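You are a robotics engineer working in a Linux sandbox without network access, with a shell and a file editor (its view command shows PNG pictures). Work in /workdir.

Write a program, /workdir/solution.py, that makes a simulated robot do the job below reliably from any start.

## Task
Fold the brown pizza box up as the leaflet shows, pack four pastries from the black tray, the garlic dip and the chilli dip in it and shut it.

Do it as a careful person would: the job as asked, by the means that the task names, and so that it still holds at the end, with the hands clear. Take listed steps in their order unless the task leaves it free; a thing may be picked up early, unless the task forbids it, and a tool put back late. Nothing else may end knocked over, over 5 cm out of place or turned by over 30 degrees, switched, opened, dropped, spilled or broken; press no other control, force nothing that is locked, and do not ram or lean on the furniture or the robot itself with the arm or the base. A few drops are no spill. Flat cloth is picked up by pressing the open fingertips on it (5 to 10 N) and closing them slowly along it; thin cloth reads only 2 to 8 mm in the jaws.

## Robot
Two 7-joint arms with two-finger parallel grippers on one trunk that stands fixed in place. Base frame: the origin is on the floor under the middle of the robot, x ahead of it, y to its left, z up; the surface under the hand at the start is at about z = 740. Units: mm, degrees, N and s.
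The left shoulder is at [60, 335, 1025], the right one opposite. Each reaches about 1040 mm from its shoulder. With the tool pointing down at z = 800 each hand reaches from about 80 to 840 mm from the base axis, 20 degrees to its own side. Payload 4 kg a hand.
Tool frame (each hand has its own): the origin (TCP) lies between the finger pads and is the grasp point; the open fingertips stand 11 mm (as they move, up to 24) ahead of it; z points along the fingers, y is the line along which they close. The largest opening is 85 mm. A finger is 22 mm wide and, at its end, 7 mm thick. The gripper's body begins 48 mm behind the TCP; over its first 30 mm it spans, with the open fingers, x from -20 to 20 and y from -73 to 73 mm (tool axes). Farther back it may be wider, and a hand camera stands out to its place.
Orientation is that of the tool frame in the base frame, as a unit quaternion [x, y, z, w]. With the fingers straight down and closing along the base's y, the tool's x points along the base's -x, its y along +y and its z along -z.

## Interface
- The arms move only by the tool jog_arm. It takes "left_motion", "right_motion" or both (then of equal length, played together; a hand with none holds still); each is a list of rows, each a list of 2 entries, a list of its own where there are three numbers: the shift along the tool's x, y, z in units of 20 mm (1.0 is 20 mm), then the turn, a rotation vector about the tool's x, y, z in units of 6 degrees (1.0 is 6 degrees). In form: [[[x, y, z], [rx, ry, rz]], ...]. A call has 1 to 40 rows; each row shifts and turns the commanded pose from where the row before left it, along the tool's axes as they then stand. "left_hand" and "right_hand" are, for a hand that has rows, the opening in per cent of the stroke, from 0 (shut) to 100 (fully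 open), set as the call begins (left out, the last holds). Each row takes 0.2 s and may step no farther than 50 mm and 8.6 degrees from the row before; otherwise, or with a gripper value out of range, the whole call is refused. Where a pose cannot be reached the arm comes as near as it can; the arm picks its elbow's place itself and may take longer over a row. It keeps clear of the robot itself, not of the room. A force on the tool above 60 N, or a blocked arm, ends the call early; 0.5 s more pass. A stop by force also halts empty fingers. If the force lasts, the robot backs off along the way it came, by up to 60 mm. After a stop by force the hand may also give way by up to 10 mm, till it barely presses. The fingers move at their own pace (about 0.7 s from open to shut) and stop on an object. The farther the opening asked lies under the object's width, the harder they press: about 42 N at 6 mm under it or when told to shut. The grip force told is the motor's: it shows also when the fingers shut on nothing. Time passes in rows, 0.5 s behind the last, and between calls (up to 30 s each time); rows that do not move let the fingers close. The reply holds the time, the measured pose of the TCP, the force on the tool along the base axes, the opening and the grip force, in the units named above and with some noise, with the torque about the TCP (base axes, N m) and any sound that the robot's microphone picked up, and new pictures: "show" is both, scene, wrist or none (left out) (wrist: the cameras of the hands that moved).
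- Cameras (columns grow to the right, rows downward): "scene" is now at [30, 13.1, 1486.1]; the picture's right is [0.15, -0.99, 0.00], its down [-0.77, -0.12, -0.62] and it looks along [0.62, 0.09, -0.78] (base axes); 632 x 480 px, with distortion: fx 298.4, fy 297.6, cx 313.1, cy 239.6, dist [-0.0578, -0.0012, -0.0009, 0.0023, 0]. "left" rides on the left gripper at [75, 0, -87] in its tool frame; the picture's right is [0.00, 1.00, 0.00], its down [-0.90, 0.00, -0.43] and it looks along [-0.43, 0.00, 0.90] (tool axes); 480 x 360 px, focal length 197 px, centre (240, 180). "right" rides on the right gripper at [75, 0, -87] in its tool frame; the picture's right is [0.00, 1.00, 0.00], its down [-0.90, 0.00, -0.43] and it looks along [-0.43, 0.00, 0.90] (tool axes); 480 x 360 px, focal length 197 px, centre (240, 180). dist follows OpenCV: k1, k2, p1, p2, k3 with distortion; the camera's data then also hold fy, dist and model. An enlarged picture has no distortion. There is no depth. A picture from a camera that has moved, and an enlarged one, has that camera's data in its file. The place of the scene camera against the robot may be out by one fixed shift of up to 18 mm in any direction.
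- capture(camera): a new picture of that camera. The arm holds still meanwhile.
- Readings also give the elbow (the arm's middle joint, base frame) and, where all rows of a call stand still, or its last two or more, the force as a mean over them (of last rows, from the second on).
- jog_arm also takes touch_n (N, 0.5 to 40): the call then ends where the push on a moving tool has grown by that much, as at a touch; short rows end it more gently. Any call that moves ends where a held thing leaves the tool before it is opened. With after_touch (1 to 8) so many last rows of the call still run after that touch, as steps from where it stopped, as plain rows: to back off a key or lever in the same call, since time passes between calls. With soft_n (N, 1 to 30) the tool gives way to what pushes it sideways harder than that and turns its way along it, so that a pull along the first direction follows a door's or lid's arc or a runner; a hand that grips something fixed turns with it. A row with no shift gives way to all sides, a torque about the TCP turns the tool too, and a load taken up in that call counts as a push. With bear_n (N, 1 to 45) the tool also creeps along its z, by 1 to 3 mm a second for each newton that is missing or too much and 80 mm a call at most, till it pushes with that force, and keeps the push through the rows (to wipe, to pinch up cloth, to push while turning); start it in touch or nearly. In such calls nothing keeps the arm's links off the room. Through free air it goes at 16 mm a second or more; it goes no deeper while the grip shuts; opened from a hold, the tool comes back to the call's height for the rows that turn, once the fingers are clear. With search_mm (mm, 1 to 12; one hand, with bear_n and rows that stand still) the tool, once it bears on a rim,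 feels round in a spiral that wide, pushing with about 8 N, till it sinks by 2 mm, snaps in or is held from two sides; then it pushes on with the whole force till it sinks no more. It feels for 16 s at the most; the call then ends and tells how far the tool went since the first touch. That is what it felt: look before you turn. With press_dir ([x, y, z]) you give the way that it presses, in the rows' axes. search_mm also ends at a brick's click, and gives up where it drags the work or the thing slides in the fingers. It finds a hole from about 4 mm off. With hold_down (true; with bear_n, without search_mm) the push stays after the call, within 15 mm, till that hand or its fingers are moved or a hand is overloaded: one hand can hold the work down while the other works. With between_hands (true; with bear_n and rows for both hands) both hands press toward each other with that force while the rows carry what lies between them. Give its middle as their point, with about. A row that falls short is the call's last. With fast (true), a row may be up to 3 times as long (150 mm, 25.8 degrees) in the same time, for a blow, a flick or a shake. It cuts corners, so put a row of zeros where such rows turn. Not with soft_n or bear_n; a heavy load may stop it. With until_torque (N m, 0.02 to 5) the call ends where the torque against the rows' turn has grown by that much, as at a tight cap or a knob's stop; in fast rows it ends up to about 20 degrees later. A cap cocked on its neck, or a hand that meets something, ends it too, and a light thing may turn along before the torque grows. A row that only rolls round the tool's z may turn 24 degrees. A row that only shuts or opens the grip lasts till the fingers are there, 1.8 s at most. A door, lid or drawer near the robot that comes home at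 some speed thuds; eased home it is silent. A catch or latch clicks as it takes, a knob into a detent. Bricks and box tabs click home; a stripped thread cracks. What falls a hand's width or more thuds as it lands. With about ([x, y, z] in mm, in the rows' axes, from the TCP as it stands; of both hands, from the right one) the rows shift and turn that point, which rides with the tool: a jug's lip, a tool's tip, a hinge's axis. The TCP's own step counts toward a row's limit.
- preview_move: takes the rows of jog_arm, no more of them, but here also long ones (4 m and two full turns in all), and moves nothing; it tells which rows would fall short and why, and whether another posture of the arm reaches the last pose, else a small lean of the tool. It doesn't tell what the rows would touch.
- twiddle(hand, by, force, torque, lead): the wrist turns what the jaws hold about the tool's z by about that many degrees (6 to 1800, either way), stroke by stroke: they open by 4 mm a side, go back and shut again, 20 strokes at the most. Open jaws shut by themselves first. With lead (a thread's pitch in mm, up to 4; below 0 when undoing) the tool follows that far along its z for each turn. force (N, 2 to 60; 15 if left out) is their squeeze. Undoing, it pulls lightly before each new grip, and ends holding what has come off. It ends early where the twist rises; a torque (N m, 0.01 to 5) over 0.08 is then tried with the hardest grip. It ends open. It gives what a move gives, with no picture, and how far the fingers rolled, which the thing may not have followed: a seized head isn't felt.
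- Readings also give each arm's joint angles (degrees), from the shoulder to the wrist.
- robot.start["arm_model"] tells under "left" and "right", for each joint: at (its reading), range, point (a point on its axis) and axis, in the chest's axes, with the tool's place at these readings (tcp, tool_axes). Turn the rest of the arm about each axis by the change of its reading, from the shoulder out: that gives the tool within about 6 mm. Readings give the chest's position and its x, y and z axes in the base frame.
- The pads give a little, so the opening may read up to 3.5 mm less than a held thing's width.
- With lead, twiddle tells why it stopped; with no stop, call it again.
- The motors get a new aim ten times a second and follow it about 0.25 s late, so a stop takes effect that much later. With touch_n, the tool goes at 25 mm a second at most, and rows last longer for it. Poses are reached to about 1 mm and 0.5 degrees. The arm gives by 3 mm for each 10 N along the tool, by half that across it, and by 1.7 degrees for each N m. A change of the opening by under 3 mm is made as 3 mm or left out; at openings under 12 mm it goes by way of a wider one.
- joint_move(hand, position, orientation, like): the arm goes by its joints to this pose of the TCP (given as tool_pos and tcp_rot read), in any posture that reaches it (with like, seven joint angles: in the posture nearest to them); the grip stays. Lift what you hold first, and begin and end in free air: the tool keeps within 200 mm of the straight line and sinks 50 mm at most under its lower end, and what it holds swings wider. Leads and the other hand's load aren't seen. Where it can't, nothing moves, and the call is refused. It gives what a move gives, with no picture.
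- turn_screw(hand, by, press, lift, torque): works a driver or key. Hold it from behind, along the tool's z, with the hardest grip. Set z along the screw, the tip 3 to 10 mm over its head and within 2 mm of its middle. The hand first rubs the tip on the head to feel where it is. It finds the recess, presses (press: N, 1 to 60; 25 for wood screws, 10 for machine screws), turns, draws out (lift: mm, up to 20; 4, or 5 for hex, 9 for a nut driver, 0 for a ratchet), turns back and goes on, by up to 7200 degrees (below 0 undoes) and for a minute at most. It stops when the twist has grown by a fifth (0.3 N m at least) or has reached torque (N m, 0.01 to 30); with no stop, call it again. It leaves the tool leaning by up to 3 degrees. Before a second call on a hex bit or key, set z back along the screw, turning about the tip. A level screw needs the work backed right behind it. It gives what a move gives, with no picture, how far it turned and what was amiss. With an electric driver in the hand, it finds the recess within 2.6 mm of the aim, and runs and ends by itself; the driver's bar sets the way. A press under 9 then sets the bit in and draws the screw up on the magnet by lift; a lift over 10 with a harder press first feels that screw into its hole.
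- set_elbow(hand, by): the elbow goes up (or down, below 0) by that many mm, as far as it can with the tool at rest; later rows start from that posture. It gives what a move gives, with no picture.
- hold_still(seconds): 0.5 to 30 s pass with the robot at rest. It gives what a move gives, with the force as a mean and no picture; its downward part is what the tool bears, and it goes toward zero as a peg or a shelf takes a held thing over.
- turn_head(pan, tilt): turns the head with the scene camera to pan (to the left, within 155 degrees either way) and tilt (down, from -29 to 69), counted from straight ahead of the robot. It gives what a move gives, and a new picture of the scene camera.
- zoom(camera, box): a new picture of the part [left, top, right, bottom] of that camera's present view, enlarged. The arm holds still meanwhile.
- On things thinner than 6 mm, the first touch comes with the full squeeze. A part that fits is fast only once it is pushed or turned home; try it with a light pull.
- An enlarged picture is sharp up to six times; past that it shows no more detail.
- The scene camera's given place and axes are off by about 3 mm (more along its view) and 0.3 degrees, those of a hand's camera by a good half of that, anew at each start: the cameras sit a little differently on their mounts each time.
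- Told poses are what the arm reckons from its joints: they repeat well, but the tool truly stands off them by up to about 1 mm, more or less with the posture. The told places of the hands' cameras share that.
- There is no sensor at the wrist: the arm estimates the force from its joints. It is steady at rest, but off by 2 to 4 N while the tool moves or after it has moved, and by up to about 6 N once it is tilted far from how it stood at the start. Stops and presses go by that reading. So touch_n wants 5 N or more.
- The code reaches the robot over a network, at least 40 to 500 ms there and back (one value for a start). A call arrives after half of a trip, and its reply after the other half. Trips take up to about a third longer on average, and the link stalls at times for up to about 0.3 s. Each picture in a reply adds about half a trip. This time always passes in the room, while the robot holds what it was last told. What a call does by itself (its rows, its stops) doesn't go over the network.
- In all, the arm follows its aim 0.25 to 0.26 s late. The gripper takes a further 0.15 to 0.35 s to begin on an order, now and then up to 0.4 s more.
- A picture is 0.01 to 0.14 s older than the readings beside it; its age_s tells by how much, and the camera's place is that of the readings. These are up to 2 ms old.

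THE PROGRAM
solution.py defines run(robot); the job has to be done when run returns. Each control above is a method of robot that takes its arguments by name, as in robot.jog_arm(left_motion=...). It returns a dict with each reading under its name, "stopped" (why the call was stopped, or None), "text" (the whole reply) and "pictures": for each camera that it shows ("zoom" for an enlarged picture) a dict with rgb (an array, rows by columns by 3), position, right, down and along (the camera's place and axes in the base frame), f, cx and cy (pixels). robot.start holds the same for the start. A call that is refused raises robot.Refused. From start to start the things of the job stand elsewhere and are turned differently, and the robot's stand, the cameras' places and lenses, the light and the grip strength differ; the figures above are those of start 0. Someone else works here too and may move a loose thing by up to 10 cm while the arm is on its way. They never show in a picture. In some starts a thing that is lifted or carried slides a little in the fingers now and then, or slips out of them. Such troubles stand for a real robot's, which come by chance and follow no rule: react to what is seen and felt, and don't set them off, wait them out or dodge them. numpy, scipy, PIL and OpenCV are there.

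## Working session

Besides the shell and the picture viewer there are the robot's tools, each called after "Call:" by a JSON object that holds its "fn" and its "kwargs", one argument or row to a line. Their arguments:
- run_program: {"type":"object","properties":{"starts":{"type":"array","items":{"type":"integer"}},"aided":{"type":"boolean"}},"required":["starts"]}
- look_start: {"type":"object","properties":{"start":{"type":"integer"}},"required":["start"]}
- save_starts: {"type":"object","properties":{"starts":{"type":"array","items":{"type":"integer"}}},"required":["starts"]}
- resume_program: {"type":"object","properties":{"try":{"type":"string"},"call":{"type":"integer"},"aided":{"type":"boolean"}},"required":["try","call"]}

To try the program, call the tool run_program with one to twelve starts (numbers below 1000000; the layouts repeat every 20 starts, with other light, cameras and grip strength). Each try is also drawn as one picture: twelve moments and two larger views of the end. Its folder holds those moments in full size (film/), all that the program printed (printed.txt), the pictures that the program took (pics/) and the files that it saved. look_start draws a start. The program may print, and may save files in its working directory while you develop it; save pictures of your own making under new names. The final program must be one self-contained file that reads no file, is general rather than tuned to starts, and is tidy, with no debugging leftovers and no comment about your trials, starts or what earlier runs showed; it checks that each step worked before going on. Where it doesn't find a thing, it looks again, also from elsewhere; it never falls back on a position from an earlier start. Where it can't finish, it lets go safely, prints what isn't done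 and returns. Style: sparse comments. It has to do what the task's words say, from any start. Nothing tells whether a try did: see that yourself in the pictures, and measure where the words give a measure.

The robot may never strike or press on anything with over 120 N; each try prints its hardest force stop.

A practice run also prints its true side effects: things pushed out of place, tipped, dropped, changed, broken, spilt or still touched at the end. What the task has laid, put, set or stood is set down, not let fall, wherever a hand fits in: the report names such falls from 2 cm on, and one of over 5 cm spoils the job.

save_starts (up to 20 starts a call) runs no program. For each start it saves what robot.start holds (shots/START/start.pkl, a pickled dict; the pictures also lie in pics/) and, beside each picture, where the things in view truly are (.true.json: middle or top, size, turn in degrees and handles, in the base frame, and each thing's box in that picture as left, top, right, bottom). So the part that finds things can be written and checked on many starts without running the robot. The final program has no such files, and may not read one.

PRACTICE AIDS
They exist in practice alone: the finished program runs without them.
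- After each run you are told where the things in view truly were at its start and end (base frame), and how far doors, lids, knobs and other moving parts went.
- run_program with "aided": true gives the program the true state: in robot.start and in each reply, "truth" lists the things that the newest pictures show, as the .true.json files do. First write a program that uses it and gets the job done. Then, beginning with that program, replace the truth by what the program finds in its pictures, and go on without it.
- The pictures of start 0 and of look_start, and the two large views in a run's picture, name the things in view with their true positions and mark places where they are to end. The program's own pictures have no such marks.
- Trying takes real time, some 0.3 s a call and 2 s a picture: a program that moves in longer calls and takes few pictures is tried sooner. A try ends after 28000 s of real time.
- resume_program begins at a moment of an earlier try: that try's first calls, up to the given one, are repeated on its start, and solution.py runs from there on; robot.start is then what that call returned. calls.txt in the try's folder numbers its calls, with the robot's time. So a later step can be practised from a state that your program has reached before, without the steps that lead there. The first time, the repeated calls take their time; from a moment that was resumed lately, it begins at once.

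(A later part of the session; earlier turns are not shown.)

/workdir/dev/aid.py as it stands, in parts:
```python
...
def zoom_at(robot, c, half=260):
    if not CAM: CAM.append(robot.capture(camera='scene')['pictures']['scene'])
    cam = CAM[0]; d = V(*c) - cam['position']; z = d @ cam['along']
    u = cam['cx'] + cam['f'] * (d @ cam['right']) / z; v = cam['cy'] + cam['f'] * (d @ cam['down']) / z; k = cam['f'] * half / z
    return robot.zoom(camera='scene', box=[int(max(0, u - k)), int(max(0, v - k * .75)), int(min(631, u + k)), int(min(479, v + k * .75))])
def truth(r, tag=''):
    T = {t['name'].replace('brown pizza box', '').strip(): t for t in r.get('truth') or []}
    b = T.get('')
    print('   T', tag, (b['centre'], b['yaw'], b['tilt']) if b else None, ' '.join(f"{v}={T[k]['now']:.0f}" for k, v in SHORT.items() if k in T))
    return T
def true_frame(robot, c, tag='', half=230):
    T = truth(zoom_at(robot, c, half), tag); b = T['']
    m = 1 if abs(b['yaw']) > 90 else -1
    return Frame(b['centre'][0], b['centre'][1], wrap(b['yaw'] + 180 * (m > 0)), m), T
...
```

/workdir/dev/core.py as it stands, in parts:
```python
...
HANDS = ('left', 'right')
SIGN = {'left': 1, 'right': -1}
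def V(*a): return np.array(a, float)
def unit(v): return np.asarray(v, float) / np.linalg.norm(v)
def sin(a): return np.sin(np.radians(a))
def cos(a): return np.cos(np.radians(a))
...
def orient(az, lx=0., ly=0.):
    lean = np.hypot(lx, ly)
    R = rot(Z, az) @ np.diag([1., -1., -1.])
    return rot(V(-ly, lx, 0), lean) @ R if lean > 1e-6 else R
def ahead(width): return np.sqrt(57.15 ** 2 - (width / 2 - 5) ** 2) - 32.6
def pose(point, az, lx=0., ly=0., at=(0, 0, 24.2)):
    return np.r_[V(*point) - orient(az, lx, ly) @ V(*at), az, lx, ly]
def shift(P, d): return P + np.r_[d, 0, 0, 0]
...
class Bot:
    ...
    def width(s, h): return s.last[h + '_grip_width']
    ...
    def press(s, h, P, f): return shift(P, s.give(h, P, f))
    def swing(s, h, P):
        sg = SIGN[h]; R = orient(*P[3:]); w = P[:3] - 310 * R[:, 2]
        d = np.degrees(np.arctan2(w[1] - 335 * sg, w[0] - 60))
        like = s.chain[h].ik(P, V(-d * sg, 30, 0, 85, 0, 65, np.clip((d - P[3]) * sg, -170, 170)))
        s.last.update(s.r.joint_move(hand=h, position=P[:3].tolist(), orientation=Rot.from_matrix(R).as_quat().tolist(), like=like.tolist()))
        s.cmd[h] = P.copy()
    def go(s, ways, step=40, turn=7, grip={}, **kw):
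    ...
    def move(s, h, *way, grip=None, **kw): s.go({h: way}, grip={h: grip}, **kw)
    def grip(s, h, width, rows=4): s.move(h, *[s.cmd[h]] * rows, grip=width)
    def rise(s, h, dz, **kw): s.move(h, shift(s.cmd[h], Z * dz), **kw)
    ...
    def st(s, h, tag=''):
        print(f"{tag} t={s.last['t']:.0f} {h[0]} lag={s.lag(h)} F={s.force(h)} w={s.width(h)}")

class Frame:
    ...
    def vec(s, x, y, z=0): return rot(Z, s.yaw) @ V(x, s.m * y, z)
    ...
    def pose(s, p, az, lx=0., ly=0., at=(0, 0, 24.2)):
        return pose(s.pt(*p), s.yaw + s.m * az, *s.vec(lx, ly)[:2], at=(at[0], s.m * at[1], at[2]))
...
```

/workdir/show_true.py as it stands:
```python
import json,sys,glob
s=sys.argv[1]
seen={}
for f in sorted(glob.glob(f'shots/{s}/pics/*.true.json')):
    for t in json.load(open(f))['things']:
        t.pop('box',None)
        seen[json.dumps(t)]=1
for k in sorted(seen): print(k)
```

```bash
cd /workdir; ls; ls dev runs; wc dev/*
```

```text
__pycache__
dev
mk.sh
mont.py
pics
runs
shots
show_true.py
solution.py
start0
dev:
aid.py
arm.py
core.py
e1.py
kin.py
lib0.py
m.py
rect.py
stages.py

runs:
002_start1
003_start1
004_start1
005_start1
006_start1
007_start1
008_start1
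009_start11
010_start11
011_start11
012_start11
   23   387  3036 dev/aid.py
   32   304  1847 dev/arm.py
  114   893  6420 dev/core.py
   24   246  1765 dev/e1.py
   17    55   938 dev/kin.py
   76   594  4537 dev/lib0.py
   10    63   424 dev/m.py
   20    52  1287 dev/rect.py
   42   338  2191 dev/stages.py
  358  2932 22445 total
```

```bash
cd /workdir; cat dev/core.py dev/aid.py dev/stages.py dev/m.py; cat mk.sh mont.py
```

```text
import numpy as np, json, cv2
from scipy.spatial.transform import Rotation as Rot
np.set_printoptions(precision=1, suppress=True, linewidth=200)
X, Y, Z = np.eye(3)
TABLE = 740.
HANDS = ('left', 'right')
SIGN = {'left': 1, 'right': -1}
def V(*a): return np.array(a, float)
def unit(v): return np.asarray(v, float) / np.linalg.norm(v)
def sin(a): return np.sin(np.radians(a))
def cos(a): return np.cos(np.radians(a))
def wrap(a): return (a + 180) % 360 - 180
def rot(axis, deg): return Rot.from_rotvec(unit(axis) * np.radians(deg)).as_matrix()
def orient(az, lx=0., ly=0.):
    lean = np.hypot(lx, ly)
    R = rot(Z, az) @ np.diag([1., -1., -1.])
    return rot(V(-ly, lx, 0), lean) @ R if lean > 1e-6 else R
def ahead(width): return np.sqrt(57.15 ** 2 - (width / 2 - 5) ** 2) - 32.6
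def pose(point, az, lx=0., ly=0., at=(0, 0, 24.2)):
    return np.r_[V(*point) - orient(az, lx, ly) @ V(*at), az, lx, ly]
def shift(P, d): return P + np.r_[d, 0, 0, 0]
class Trouble(Exception): pass

class Chain:
    def __init__(s, m, chest):
        s.axis = np.array(m['axis']); s.axis /= np.linalg.norm(s.axis, axis=1)[:, None]
        s.point = np.array(m['point']) + chest; s.at = np.array(m['at']); s.range = np.array(m['range'])
        s.tcp = np.array(m['tcp']) + chest; s.tool = Rot.from_matrix(np.array(m['tool_axes']).T).as_matrix()
    def fk(s, q):
        Q = Rot.from_rotvec(s.axis * np.radians(np.asarray(q) - s.at)[:, None]).as_matrix()
        R, t, pts, ax = np.eye(3), np.zeros(3), [], []
        for a, p, Qi in zip(s.axis, s.point, Q):
            pts.append(R @ p + t); ax.append(R @ a)
            t = t + R @ (p - Qi @ p); R = R @ Qi
        p = R @ s.tcp + t; pts, ax = np.array(pts), np.array(ax)
        return p, R @ s.tool, pts, np.vstack([np.cross(ax, p - pts).T, ax.T])
    def ik(s, P, q):
        q = np.array(q, float); w = V(1, 1, 1, 300, 300, 300); R = orient(*P[3:])
        for i in range(80):
            p1, R1, _, J = s.fk(q); J = J * w[:, None]
            e = np.r_[P[:3] - p1, Rot.from_matrix(R @ R1.T).as_rotvec()] * w
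            dq = np.degrees(J.T @ np.linalg.solve(J @ J.T + 25 * np.eye(6), e))
            q = np.clip(q + dq * min(1, 15 / (abs(dq).max() + 1e-9)), s.range[:, 0], s.range[:, 1])
            if abs(dq).max() < .05: break
        return q

class Bot:
    def __init__(s, robot):
        s.r = robot; s.last = dict(robot.start)
        if 'left_tool_pos' not in s.last: s.last.update(robot.hold_still(seconds=0.5))
        s.chain = {h: Chain(MODEL[h], V(0, 0, 1024.9)) for h in HANDS}
        s.cmd = {}
        for h in HANDS: s.sync(h)
    def measured(s, h):
        R = Rot.from_quat(s.last[h + '_tcp_rot']).as_matrix(); up = -R[:, 2]
        lean = np.degrees(np.arccos(np.clip(up[2], -1, 1))); l = up[:2] / (np.hypot(*up[:2]) + 1e-12) * lean
        x = orient(0, *l).T @ R[:, 0]; az = -np.degrees(np.arctan2(x[1], x[0]))
        mid = s.cmd[h][3] if h in s.cmd else -35 * SIGN[h]
        return np.r_[s.last[h + '_tool_pos'], mid + wrap(az - mid), l]
    def sync(s, h): s.cmd[h] = s.measured(h)
    def force(s, h): return V(*s.last[h + '_force'])
    def width(s, h): return s.last[h + '_grip_width']
    def joints(s, h): return s.last[h + '_joint angles']
    def lag(s, h): return (s.measured(h) - s.cmd[h])[:3]
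    def give(s, h, P, f):
        _, R, _, J = s.chain[h].fk(s.chain[h].ik(P, s.joints(h)))
        C = J[:3] @ np.diag(V(.82, 1.13, 1.25, .6, 2.1, 2.6, 0) * 1e-6) @ J[:3].T + R @ np.diag([.1, .1, .29]) @ R.T
        return C @ V(*f)
    def press(s, h, P, f): return shift(P, s.give(h, P, f))
    def swing(s, h, P):
        sg = SIGN[h]; R = orient(*P[3:]); w = P[:3] - 310 * R[:, 2]
        d = np.degrees(np.arctan2(w[1] - 335 * sg, w[0] - 60))
        like = s.chain[h].ik(P, V(-d * sg, 30, 0, 85, 0, 65, np.clip((d - P[3]) * sg, -170, 170)))
        s.last.update(s.r.joint_move(hand=h, position=P[:3].tolist(), orientation=Rot.from_matrix(R).as_quat().tolist(), like=like.tolist()))
        s.cmd[h] = P.copy()
    def go(s, ways, step=40, turn=7, grip={}, **kw):
        n = max(len(w) for w in ways.values())
        ways = {h: [s.cmd[h]] + list(w) + [w[-1]] * (n - len(w)) for h, w in ways.items()}
        path = {h: [] for h in ways}
        for i in range(n):
            k = max(max(np.linalg.norm((w[i + 1] - w[i])[:3]) / step, (abs(w[i + 1][3] - w[i][3]) + np.linalg.norm((w[i + 1] - w[i])[4:])) / turn) for w in ways.values())
            k = max(1, int(np.ceil(k - 1e-6)))
            for h, w in ways.items(): path[h] += [w[i] + (w[i + 1] - w[i]) * (j + 1) / k for j in range(k)]
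        for i in range(0, len(path[h]), 40):
            args = dict(kw)
            for h in path:
                rows = []
                for P in path[h][i:i + 40]:
                    R = orient(*s.cmd[h][3:])
                    rows.append([(R.T @ (P - s.cmd[h])[:3] / 20).tolist(), (Rot.from_matrix(R.T @ orient(*P[3:])).as_rotvec(degrees=True) / 6).tolist()])
                    s.cmd[h] = P
                args[h + '_motion'] = rows
                if grip.get(h) is not None: args[h + '_hand'] = float(np.clip(grip[h] / .85, 0, 100))
            r = s.r.jog_arm(**args); s.last.update(r)
            if s.extra(): print('   >>', s.extra())
            if r['stopped'] or 'out of reach' in r['text']:
                for h in path: s.sync(h)
                raise Trouble(r['stopped'] or 'out of reach')
    def move(s, h, *way, grip=None, **kw): s.go({h: way}, grip={h: grip}, **kw)
    def grip(s, h, width, rows=4): s.move(h, *[s.cmd[h]] * rows, grip=width)
    def rise(s, h, dz, **kw): s.move(h, shift(s.cmd[h], Z * dz), **kw)
    def extra(s):
        keys = ('t:', 'left_', 'right_', 'chest', 'head', 'left joints allow', 'right joints allow')
        return ' | '.join(l for l in s.last['text'].split('\n') if l.strip() and not l.startswith(keys))[:260]
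    def st(s, h, tag=''):
        print(f"{tag} t={s.last['t']:.0f} {h[0]} lag={s.lag(h)} F={s.force(h)} w={s.width(h)}")

class Frame:
    def __init__(s, x, y, yaw, m): s.c = V(x, y, TABLE); s.yaw = yaw; s.m = m
    def vec(s, x, y, z=0): return rot(Z, s.yaw) @ V(x, s.m * y, z)
    def pt(s, x, y, z=0): return s.c + s.vec(x, y, z)
    def pose(s, p, az, lx=0., ly=0., at=(0, 0, 24.2)):
        return pose(s.pt(*p), s.yaw + s.m * az, *s.vec(lx, ly)[:2], at=(at[0], s.m * at[1], at[2]))
    def __repr__(s): return f'Frame({s.c[0]:.1f},{s.c[1]:.1f},{s.yaw:.1f},{s.m})'
MODEL = {'left': {'at': [-12.11, 27.07, -39.75, 87.85, 17.87, 71.52, 149.78], 'range': [[-175.0, 175.0], [-126.0, 126.0], [-175.0, 175.0], [2.0, 145.0], [-175.0, 175.0], [-117.0, 117.0], [-175.0, 175.0]], 'point': [[60.0, 330.0, -128.4], [58.9, 335.3, 0.0], [151.1, 361.6, 187.3], [242.2, 376.1, 376.5], [410.5, 271.0, 312.5], [497.3, 220.2, 279.0], [497.3, 220.0, 111.5]], 'axis': [[0.0, 0.0, -1.0], [-0.2098, 0.9778, 0.0], [0.4449, 0.0955, 0.8905], [0.3955, 0.8711, -0.291], [0.8196, -0.4777, -0.3162], [0.5036, 0.8639, 0.0001], [0.0007, -0.0003, -1.0]], 'slides': [False, False, False, False, False, False, False], 'tcp': [497.4, 220.0, -30.5], 'tool_axes': [[-1.0, 0.0004, -0.0007], [0.0004, 1.0, -0.0003], [0.0007, -0.0003, -1.0]]}, 'right': {'at': [-15.99, 15.99, -48.77, 89.4, 12.09, 80.08, 146.21], 'range': [[-175.0, 175.0], [-126.0, 126.0], [-175.0, 175.0], [2.0, 145.0], [-175.0, 175.0], [-117.0, 117.0], [-175.0, 175.0]], 'point': [[60.0, -330.0, -128.4], [58.5, -335.2, 0.0], [112.5, -357.3, 202.2], [164.9, -367.9, 405.8], [332.3, -248.5, 371.4], [419.0, -190.3, 353.2], [418.9, -190.0, 185.8]], 'axis': [[0.0, 0.0, 1.0], [0.2754, 0.9613, 0.0], [-0.2648, 0.0759, -0.9613], [-0.5135, 0.8327, 0.2071], [-0.819, -0.5476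, 0.1715], [-0.5557, 0.8314, 0.0008], [-0.0003, -0.0012, 1.0]], 'slides': [False, False, False, False, False, False, False], 'tcp': [419.0, -189.8, 43.7], 'tool_axes': [[-1.0, 0.0006, -0.0003], [0.0006, 1.0, 0.0012], [0.0003, 0.0012, -1.0]]}}
SHORT = {'right side':'Rs','left side':'Ls','right front ear':'Rfe','left front ear':'Lfe','right back ear':'Rbe','left back ear':'Lbe','front wall':'fw','wall top':'wt','inner wall':'iw','back wall':'bw','lid':'lid','lid flap':'flap','right lid wing':'Rw','left lid wing':'Lw'}
CAM = []
def zoom_at(robot, c, half=260):
    if not CAM: CAM.append(robot.capture(camera='scene')['pictures']['scene'])
    cam = CAM[0]; d = V(*c) - cam['position']; z = d @ cam['along']
    u = cam['cx'] + cam['f'] * (d @ cam['right']) / z; v = cam['cy'] + cam['f'] * (d @ cam['down']) / z; k = cam['f'] * half / z
    return robot.zoom(camera='scene', box=[int(max(0, u - k)), int(max(0, v - k * .75)), int(min(631, u + k)), int(min(479, v + k * .75))])
def truth(r, tag=''):
    T = {t['name'].replace('brown pizza box', '').strip(): t for t in r.get('truth') or []}
    b = T.get('')
    print('   T', tag, (b['centre'], b['yaw'], b['tilt']) if b else None, ' '.join(f"{v}={T[k]['now']:.0f}" for k, v in SHORT.items() if k in T))
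    return T
def true_frame(robot, c, tag='', half=230):
    T = truth(zoom_at(robot, c, half), tag); b = T['']
    m = 1 if abs(b['yaw']) > 90 else -1
    return Frame(b['centre'][0], b['centre'][1], wrap(b['yaw'] + 180 * (m > 0)), m), T
def run(robot):
    try: main(robot)
    except (Trouble, robot.Refused) as e:
        import traceback
        print('ABORT', repr(e)[:300], [(f.name, f.line[:70]) for f in traceback.extract_tb(e.__traceback__) if f.name not in ('go', 'move', 'run')][-2:])
        truth(zoom_at(robot, V(500, 0, 760), 330))
CARD = 2.6
OPEN = (0, 0, ahead(85))
def slide(b, h, B, G, spot=(0, -50)):
    a = B.pose((*spot, CARD), 0, at=OPEN); z = G.pose((*spot, CARD), 0, at=OPEN)
    b.move(h, shift(a, Z * 60), shift(a, Z * 6), grip=85)
    b.move(h, b.press(h, a, -9 * Z), step=3)
    b.move(h, b.press(h, z, -9 * Z + 3 * unit(z[:3] - a[:3])), step=8, turn=2)
    b.move(h, shift(z, Z * 5), step=4); b.rise(h, 60)

def fold_panel(b, B, holder, folder, hold, hold_az, hinge, out, az, r=36, size=51, end=130, log=None):
    o = V(*out, 0)
    def finger(a, rad, lean): return B.pose(V(*hinge, 0) + o * rad * cos(a) + Z * (rad * sin(a) + 1), az, *(o[:2] * lean), at=(11, 0, 24.2))
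    def normal(a): return B.vec(*(-o * sin(a) + Z * cos(a)))
    H = B.pose((*hold, CARD), hold_az, *(o[:2] * -6), at=OPEN)
    b.move(holder, shift(H, Z * 90), shift(H, Z * 30), grip=85)
    P = finger(35, r, 38)
    b.go({holder: [b.press(holder, H, -28 * Z)], folder: [b.press(folder, P, 7 * normal(35))]}, step=4)
    b.st(holder, 'hold'); b.st(folder, 'under')
    if log: log('35')
    way = []
    for a in np.linspace(35, end, 13)[1:]:
        P = finger(a - 2.5, np.interp(a, [35, 70], [r, size - 9]), np.interp(a, [35, 90, 130], [38, 45, 42]))
        way.append(b.press(folder, P, 7 * normal(a)))
    b.move(folder, *way, step=10); b.st(folder, 'over')
    if log: log('end')
    b.move(folder, *[finger(a, size + 2, 42) for a in (end - 15, 95, 75)], shift(finger(75, size + 2, 42), Z * 60), step=12)
    b.move(holder, shift(H, Z * 4), step=5); b.rise(holder, 110)

def far_side(b, B, edge, log):
    F, K = HANDS[::B.m]
    lip = edge - B.c[0]
    b.swing(K, B.pose((175, -15, 130), 180, 35, at=(11, 0, 24.2)))
    A = B.pose((lip - 45, 20, CARD), 0, 15, 12, at=(11, 0, 24.2))
    b.move(F, shift(A, Z * 70), shift(A, Z * 6), grip=0)
    b.move(F, shift(A, -Z * 10), step=2); b.st(F, 'seesaw')
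    log('tipped')
    under = lambda x, z: B.pose((x, 0, z), 180, 35, at=(11, 0, 24.2))
    b.move(K, under(160, 90), under(160, 15), grip=0)
    b.move(K, under(133, 15), step=6)
    b.move(F, shift(A, Z * 8), step=3); b.rise(F, 70)
    log('resting')
    fold_panel(b, B, F, K, (40, 0), -180, (101.5, 0), (1, 0), 180, log=log)
def main(robot):
    b = Bot(robot); edge = 405
    b.swing('right', pose((450, -380, 950), 0)); b.swing('left', pose((500, 330, 950), 0))
    B, T = true_frame(robot, V(520, -33, 740))
    G = Frame(edge + 62, B.c[1], 0, 1)
    for i in range(2):
        slide(b, 'left', B, G); B, T = true_frame(robot, G.c)
    log = lambda tag: truth(zoom_at(robot, B.c + X * 50, 230), tag)
    far_side(b, B, edge, log)
    log('done')
#!/bin/bash
cd /workdir; cat "$@" > solution.py; python3 -m py_compile solution.py && echo ok
import sys,glob
from PIL import Image, ImageDraw
# mont.py run cols scale names...
run=sorted(glob.glob(f'/workdir/runs/{sys.argv[1]}*'))[-1]; cols=int(sys.argv[2]); w=int(sys.argv[3])
fs=[]
for n in sys.argv[4:]:
    if n.startswith('last'):
        fs+=[f for f in sorted(glob.glob(f'{run}/pics/*.png'))][-int(n[4:]):]
    else: fs+=sorted(glob.glob(f'{run}/{n}*.png' if '/' in n else f'{run}/pics/{n}*.png'))
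h=w*3//4; rows=(len(fs)+cols-1)//cols
W=Image.new('RGB',(w*cols,h*rows))
for j,f in enumerate(fs):
    im=Image.open(f).convert('RGB').resize((w,h),Image.LANCZOS); ImageDraw.Draw(im).text((3,3),f.split('/')[-1],fill=(0,255,255))
    W.paste(im,(w*(j%cols),h*(j//cols)))
W.save('/tmp/a.png'); print(len(fs))
```

View /workdir/start0/pics/000_scene.png

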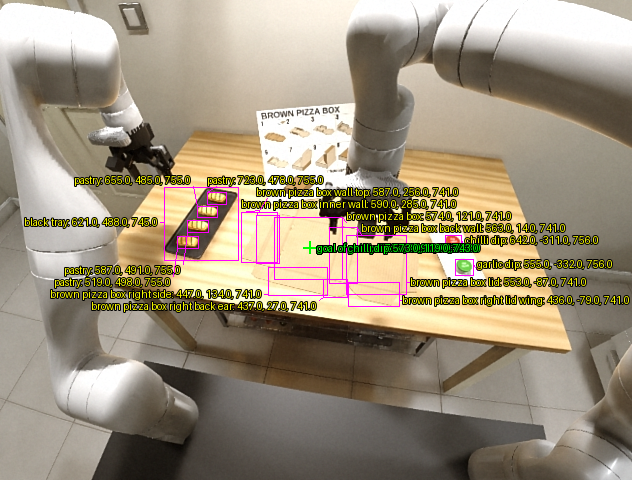

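```bash
cd /workdir; ls pics runs/002_start1/pics runs/012_start11 runs/012_start11/pics; cat runs/012_start11/calls.txt; python3 show_true.py 11 | head -60
```

```text
pics:

runs/002_start1/pics:
000_left.json
000_left.png
000_right.json
000_right.png
000_scene.json
000_scene.png
003_scene.json
003_scene.png
004_zoom.json
004_zoom.png
005_zoom.json
005_zoom.png
006_zoom.json
006_zoom.png
007_zoom.json
007_zoom.png
008_zoom.json
008_zoom.png
009_zoom.json
009_zoom.png
010_zoom.json
010_zoom.png
011_zoom.json
011_zoom.png

runs/012_start11:
calls.txt
film
film.png
pics
printed.txt
solution.py

runs/012_start11/pics:
000_left.json
000_left.png
000_right.json
000_right.png
000_scene.json
000_scene.png
005_scene.json
005_scene.png
006_zoom.json
006_zoom.png
014_zoom.json
014_zoom.png
021_zoom.json
021_zoom.png
023_zoom.json
023_zoom.png
1 7.7 s joint_move
2 16.0 s joint_move
3 16.1 s capture
4 16.3 s zoom
5 19.7 s jog_arm
6 21.3 s jog_arm
7 24.7 s jog_arm
8 26.1 s jog_arm
9 27.1 s jog_arm
10 27.2 s zoom
11 28.4 s jog_arm
12 30.0 s jog_arm
13 31.0 s jog_arm
14 32.4 s jog_arm
15 33.4 s jog_arm
16 33.5 s zoom
17 33.7 s zoom
{"name": "black tray", "centre": [629.0, 288.0, 745.0], "size": [130.0, 300.0, 11.0], "yaw": -78.0, "tilt": 0, "foot_top_z": [740.0, 751.0]}
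{"name": "brown pizza box front wall", "centre": [571.0, 74.0, 741.0], "moves": "turns", "axis": [1.0, 0.01, 0.0], "pivot": [572.0, 49.0, 741.0], "now": -0.0, "shut_open": [90.0, 0.0]}
{"name": "brown pizza box inner wall", "centre": [571.0, 132.0, 741.0], "handles": [[571.0, 149.0, 741.0]], "moves": "turns", "axis": [1.0, 0.01, 0.0], "pivot": [571.0, 106.0, 741.0], "now": -0.0, "shut_open": [90.0, 0.0]}
{"name": "brown pizza box inside", "top": [572.0, -35.0, 743.0], "size": [176.0, 126.0], "yaw": -180.0}
{"name": "brown pizza box left front ear", "centre": [698.0, 75.0, 741.0], "handles": [[688.0, 98.0, 741.0]], "moves": "turns", "axis": [1.0, 0.01, 0.0], "pivot": [699.0, 46.0, 741.0], "now": -0.0, "shut_open": [90.0, 0.0]}
{"name": "brown pizza box right back ear", "centre": [446.0, -141.0, 741.0], "handles": [[450.0, -163.0, 741.0]], "moves": "turns", "axis": [-1.0, -0.01, 0.0], "pivot": [445.0, -112.0, 741.0], "now": 0.0, "shut_open": [90.0, 0.0]}
{"name": "brown pizza box right front ear", "centre": [444.0, 74.0, 741.0], "handles": [[448.0, 96.0, 741.0]], "moves": "turns", "axis": [1.0, 0.01, 0.0], "pivot": [444.0, 44.0, 741.0], "now": -0.0, "shut_open": [90.0, 0.0]}
{"name": "brown pizza box right lid wing", "centre": [457.0, -246.0, 741.0], "handles": [[442.0, -258.0, 741.0]], "moves": "turns", "axis": [-0.01, 1.0, 0.0], "pivot": [477.0, -243.0, 741.0], "now": 0.0, "shut_open": [90.0, 0.0]}
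{"name": "brown pizza box wall top", "centre": [571.0, 103.0, 741.0], "moves": "turns", "axis": [1.0, 0.01, 0.0], "pivot": [571.0, 100.0, 741.0], "now": -0.0, "shut_open": [90.0, 0.0]}
{"name": "brown pizza box", "centre": [572.0, -33.0, 741.0], "size": [203.0, 163.0, 3.0], "yaw": -180.0, "tilt": 0, "foot_top_z": [740.0, 743.0]}
{"name": "chilli dip", "centre": [584.0, -491.0, 756.0], "size": [44.0, 44.0, 25.0], "yaw": 68.0, "tilt": 0, "foot_top_z": [744.0, 769.0]}
{"name": "garlic dip", "centre": [500.0, -458.0, 756.0], "size": [44.0, 44.0, 25.0], "yaw": 68.0, "tilt": 0, "foot_top_z": [744.0, 769.0]}
{"name": "pastry", "centre": [529.0, 268.0, 755.0], "size": [66.0, 36.0, 23.0], "yaw": -83.0, "tilt": 0, "foot_top_z": [744.0, 767.0]}
{"name": "pastry", "centre": [595.0, 281.0, 755.0], "size": [66.0, 36.0, 23.0], "yaw": -80.0, "tilt": 0, "foot_top_z": [744.0, 767.0]}
{"name": "pastry", "centre": [662.0, 295.0, 755.0], "size": [66.0, 36.0, 23.0], "yaw": -77.0, "tilt": 0, "foot_top_z": [744.0, 767.0]}
{"name": "pastry", "centre": [729.0, 308.0, 755.0], "size": [66.0, 36.0, 23.0], "yaw": -74.0, "tilt": 0, "foot_top_z": [744.0, 767.0]}
```

```bash
cd /workdir; python3 mont.py 002 2 632 004 005 006 007
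```

```text
4
```

View /tmp/a.png

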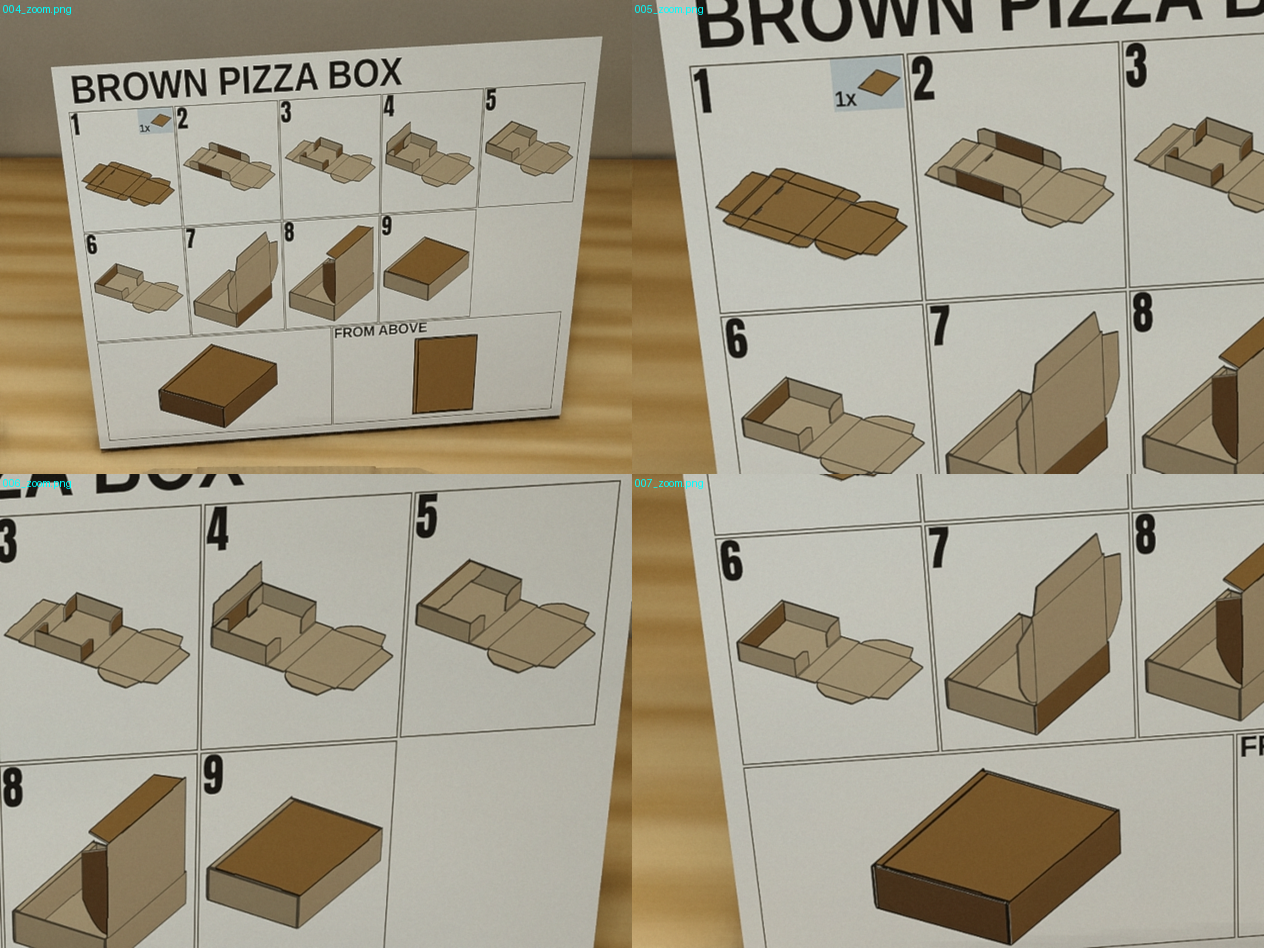

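```bash
cd /workdir; python3 mont.py 002 2 632 008 009 010 011; python3 - <<'E'
import json,glob
for n in range(20):
    T=json.load(open(glob.glob(f'shots/{n}/pics/*scene*.true.json')[0]))
    if isinstance(T,dict): T=T.get('things',T)
    d={}
    for t in T: d.setdefault(t['name'],[]).append(t)
    f=lambda k:[ (int(t['centre'][0]),int(t['centre'][1]),int(t.get('yaw',0))) for t in d.get(k,[])]
    print(n,f('brown pizza box'),f('black tray'),f('garlic dip'),f('chilli dip'))
E
```

```text
4
0 [(574, 121, 174)] [(621, 488, 85)] [(555, -332, 104)] [(642, -311, 104)]
1 [(455, -43, -179)] [(533, 321, -106)] [(498, -479, 131)] [(566, -419, 131)]
2 [(448, -27, -180)] [(535, 294, -80)] [(561, -423, 97)] [(650, -412, 97)]
3 [(456, 93, 152)] [(503, 433, 85)] [(578, -416, 177)] [(582, -326, 177)]
4 [(380, 108, 177)] [(421, 454, 167)] [(468, -324, -17)] [(442, -410, -17)]
5 [(531, 106, 179)] [(620, 442, -118)] [(652, -370, -105)] [(565, -347, -105)]
6 [(531, 15, -168)] [(564, 350, 63)] [(607, -493, -136)] [(544, -428, -136)]
7 [(550, 150, -171)] [(540, 463, -72)] [(603, -270, 2)] [(607, -360, 2)]
8 [(461, 86, -178)] [(533, 380, -86)] [(662, -344, -107)] [(576, -318, -107)]
9 [(380, 114, -178)] [(401, 430, -92)] [(491, -279, -47)] [(426, -341, -47)]
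10 [(476, 63, -176)] [(497, 386, -59)] [(479, -394, 71)] [(564, -424, 71)]
11 [(572, -33, -180)] [(629, 288, -78)] [(500, -458, 68)] [(584, -491, 68)]
12 [(496, 86, 179)] [(516, 450, 42)] [(502, -336, 24)] [(539, -418, 24)]
13 [(447, -62, 163)] [(563, 272, 95)] [(526, -519, -115)] [(444, -482, -115)]
14 [(533, -49, 174)] [] [(495, -495, -39)] [(438, -565, -39)]
15 [(512, -27, 177)] [(560, 351, 58)] [(611, -423, 48)] [(678, -483, 48)]
16 [(566, 49, 146)] [(565, 343, -104)] [(638, -383, 58)] [(714, -431, 58)]
17 [(500, -62, 155)] [(639, 290, -76)] [(602, -491, 109)] [(687, -462, 109)]
18 [(454, -78, -5)] [] [(447, -390, 115)] [(529, -352, 115)]
19 [(547, 7, 164)] [] [(486, -518, -164)] [(461, -432, -164)]
```

View /tmp/a.png

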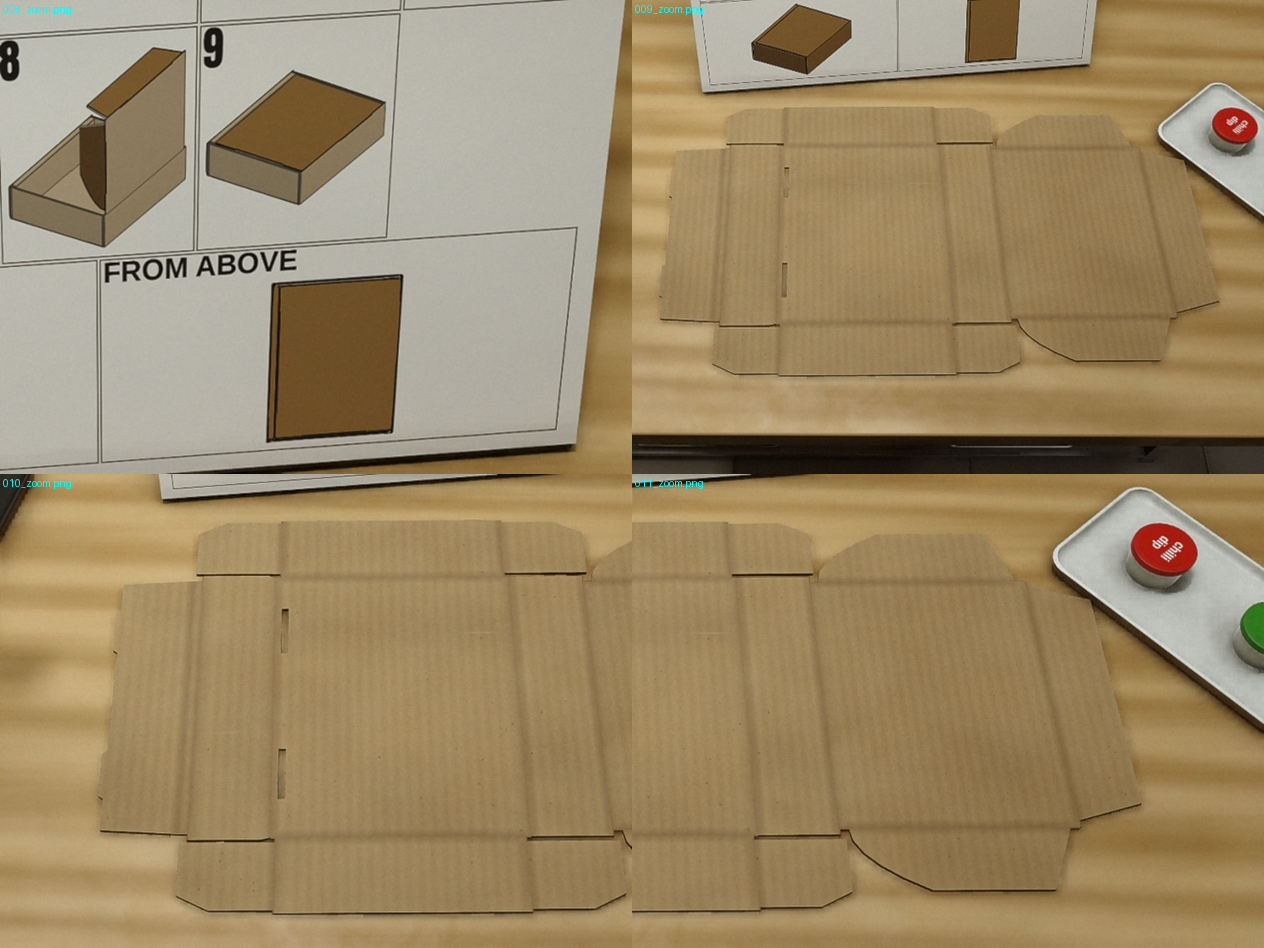

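```bash
cd /workdir
python3 - <<'E'
import re
s=open('dev/aid.py').read()
s+='''
def hand_points(P, w):
    R = orient(*P[3:]); a = ahead(w); S = []
    for g in (-1, 1):
        S += [(0, g * (w / 2 + 4), a - d, 10) for d in (8, 22, 36)] + [(0, g * (w / 4 + 18), -28, 16), (0, g * (46 + w / 8), -62, 19), (0, g * 25, -62, 20)]
    S += [(0, 0, -z, 42) for z in (100, 130)] + [(0, 0, -z, 47) for z in (165, 200, 240, 280, 310)] + [(75, 0, -90, 18), (55, -25, -165, 26), (55, 25, -165, 26)]
    S = np.array(S, float)
    return P[:3] + S[:, :3] @ R.T, S[:, 3]
def clearance(b, Pl, Pr, wl, wr):
    (p, r), (q, t) = hand_points(Pl, wl), hand_points(Pr, wr)
    return (np.linalg.norm(p[:, None] - q, axis=2) - r[:, None] - t).min()
'''
open('dev/aid.py','w').write(s)
s=open('dev/core.py').read()
s=s.replace("""        for i in range(0, len(path[h]), 40):
""","""        wd = {k: grip[k] if grip.get(k) is not None else s.width(k) for k in HANDS}
        gap = min(clearance(s, *[path[k][i] if k in path else s.cmd[k] for k in HANDS], wd['left'], wd['right']) for i in range(len(path[h])))
        if gap < 8: print(f'   !! hands clear by {gap:.0f}')
        for i in range(0, len(path[h]), 40):
""")
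s=s.replace("class Trouble","""def stretch(h, P): return np.linalg.norm(P[:3] - 309.5 * orient(*P[3:])[:, 2] - V(60, 335 * SIGN[h], 1025))
def within(h, make):
    return next((k for k in range(0, 40, 2) if stretch(h, make(k)) < 705), 40)
class Trouble""")
open('dev/core.py','w').write(s)
E
cat > dev/stages.py <<'E'
CARD = 2.6
OPEN = (0, 0, ahead(85))
NAIL = (11, 0, 24.2)
def slide(b, h, B, G, spot=(0, -50)):
    a = B.pose((*spot, CARD), 0, at=OPEN); z = G.pose((*spot, CARD), 0, at=OPEN)
    b.move(h, shift(a, Z * 60), shift(a, Z * 6), grip=85)
    b.move(h, b.press(h, a, -9 * Z), step=3)
    b.move(h, b.press(h, z, -9 * Z + 3 * unit(z[:3] - a[:3])), step=8, turn=2)
    b.move(h, shift(z, Z * 5), step=4); b.rise(h, 60)

def fold_panel(b, B, holder, folder, hold, hold_az, hinge, out, az, side=(0, 0), r=36, size=51, end=130, log=None):
    o = V(*out, 0)
    def finger(a, rad, lean): return B.pose(V(*hinge, 0) + o * rad * cos(a) + Z * (rad * sin(a) + 1), az, *(o[:2] * lean + side), at=NAIL)
    def normal(a): return B.vec(*(-o * sin(a) + Z * cos(a)))
    H = B.pose((*hold, CARD), hold_az, *(o[:2] * -6), at=OPEN)
    b.move(holder, shift(H, Z * 90), shift(H, Z * 30), grip=85)
    P = finger(30, r, 33)
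    b.go({holder: [b.press(holder, H, -28 * Z)], folder: [b.press(folder, P, 7 * normal(30))]}, step=4)
    b.st(holder, 'hold'); b.st(folder, 'under')
    if log: log('35')
    way = []
    for a in np.linspace(30, end, 13)[1:]:
        P = finger(a - 2.5, np.interp(a, [30, 70], [r, size - 9]), np.interp(a, [30, 90, 130], [33, 40, 42]))
        way.append(b.press(folder, P, 7 * normal(a)))
    b.move(folder, *way, step=10); b.st(folder, 'over')
    if log: log('end')
    b.move(folder, *[finger(a, size + 2, 38) for a in (end - 15, 95, 75)], shift(finger(75, size + 2, 30), Z * 60), step=12)
    b.move(holder, shift(H, Z * 4), step=5); b.rise(holder, 110)

def far_side(b, B, edge, log):
    F, K = HANDS[::B.m]
    lip = edge - B.c[0]
    A = B.pose((lip - 45, 20, CARD), 0, 15, 12, at=NAIL)
    b.move(F, shift(A, Z * 70), grip=0)
    k = within(K, lambda k: B.pose((160, -15, 15), 180, 30, -k, at=NAIL)); print('side lean', k)
    under = lambda x, z: B.pose((x, -15, z), 180, 30, -k, at=NAIL)
    b.swing(K, under(160, 100))
    b.move(F, shift(A, Z * 6))
    b.move(F, shift(A, -Z * 10), step=2); b.st(F, 'seesaw')
    log('tipped')
    b.move(K, under(160, 90), under(160, 15), grip=0)
    b.move(K, under(133, 15), step=6)
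    b.move(F, shift(A, Z * 8), step=3); b.rise(F, 70)
    log('resting')
    fold_panel(b, B, F, K, (40, 0), -180, (101.5, -15), (1, 0), 180, side=(0, -k), log=log)
E
cat > dev/m.py <<'E'
def main(robot):
    b = Bot(robot); edge = 405
    B, T = true_frame(robot, V(467, -33, 740))
    log = lambda tag: truth(zoom_at(robot, B.c + X * 50, 230), tag)
    far_side(b, B, edge, log)
    log('done')
E
./mk.sh dev/core.py dev/aid.py dev/stages.py dev/m.py
```

```text
ok
```

Call:
{"fn": "resume_program", "kwargs": {
  "try": "012",
  "call": 15,
  "aided": true
}}

```text
refused: try: one of 002_start1, 003_start1, 004_start1, 005_start1, 006_start1, 007_start1, 008_start1, 009_start11, 010_start11, 011_start11, 012_start11
```

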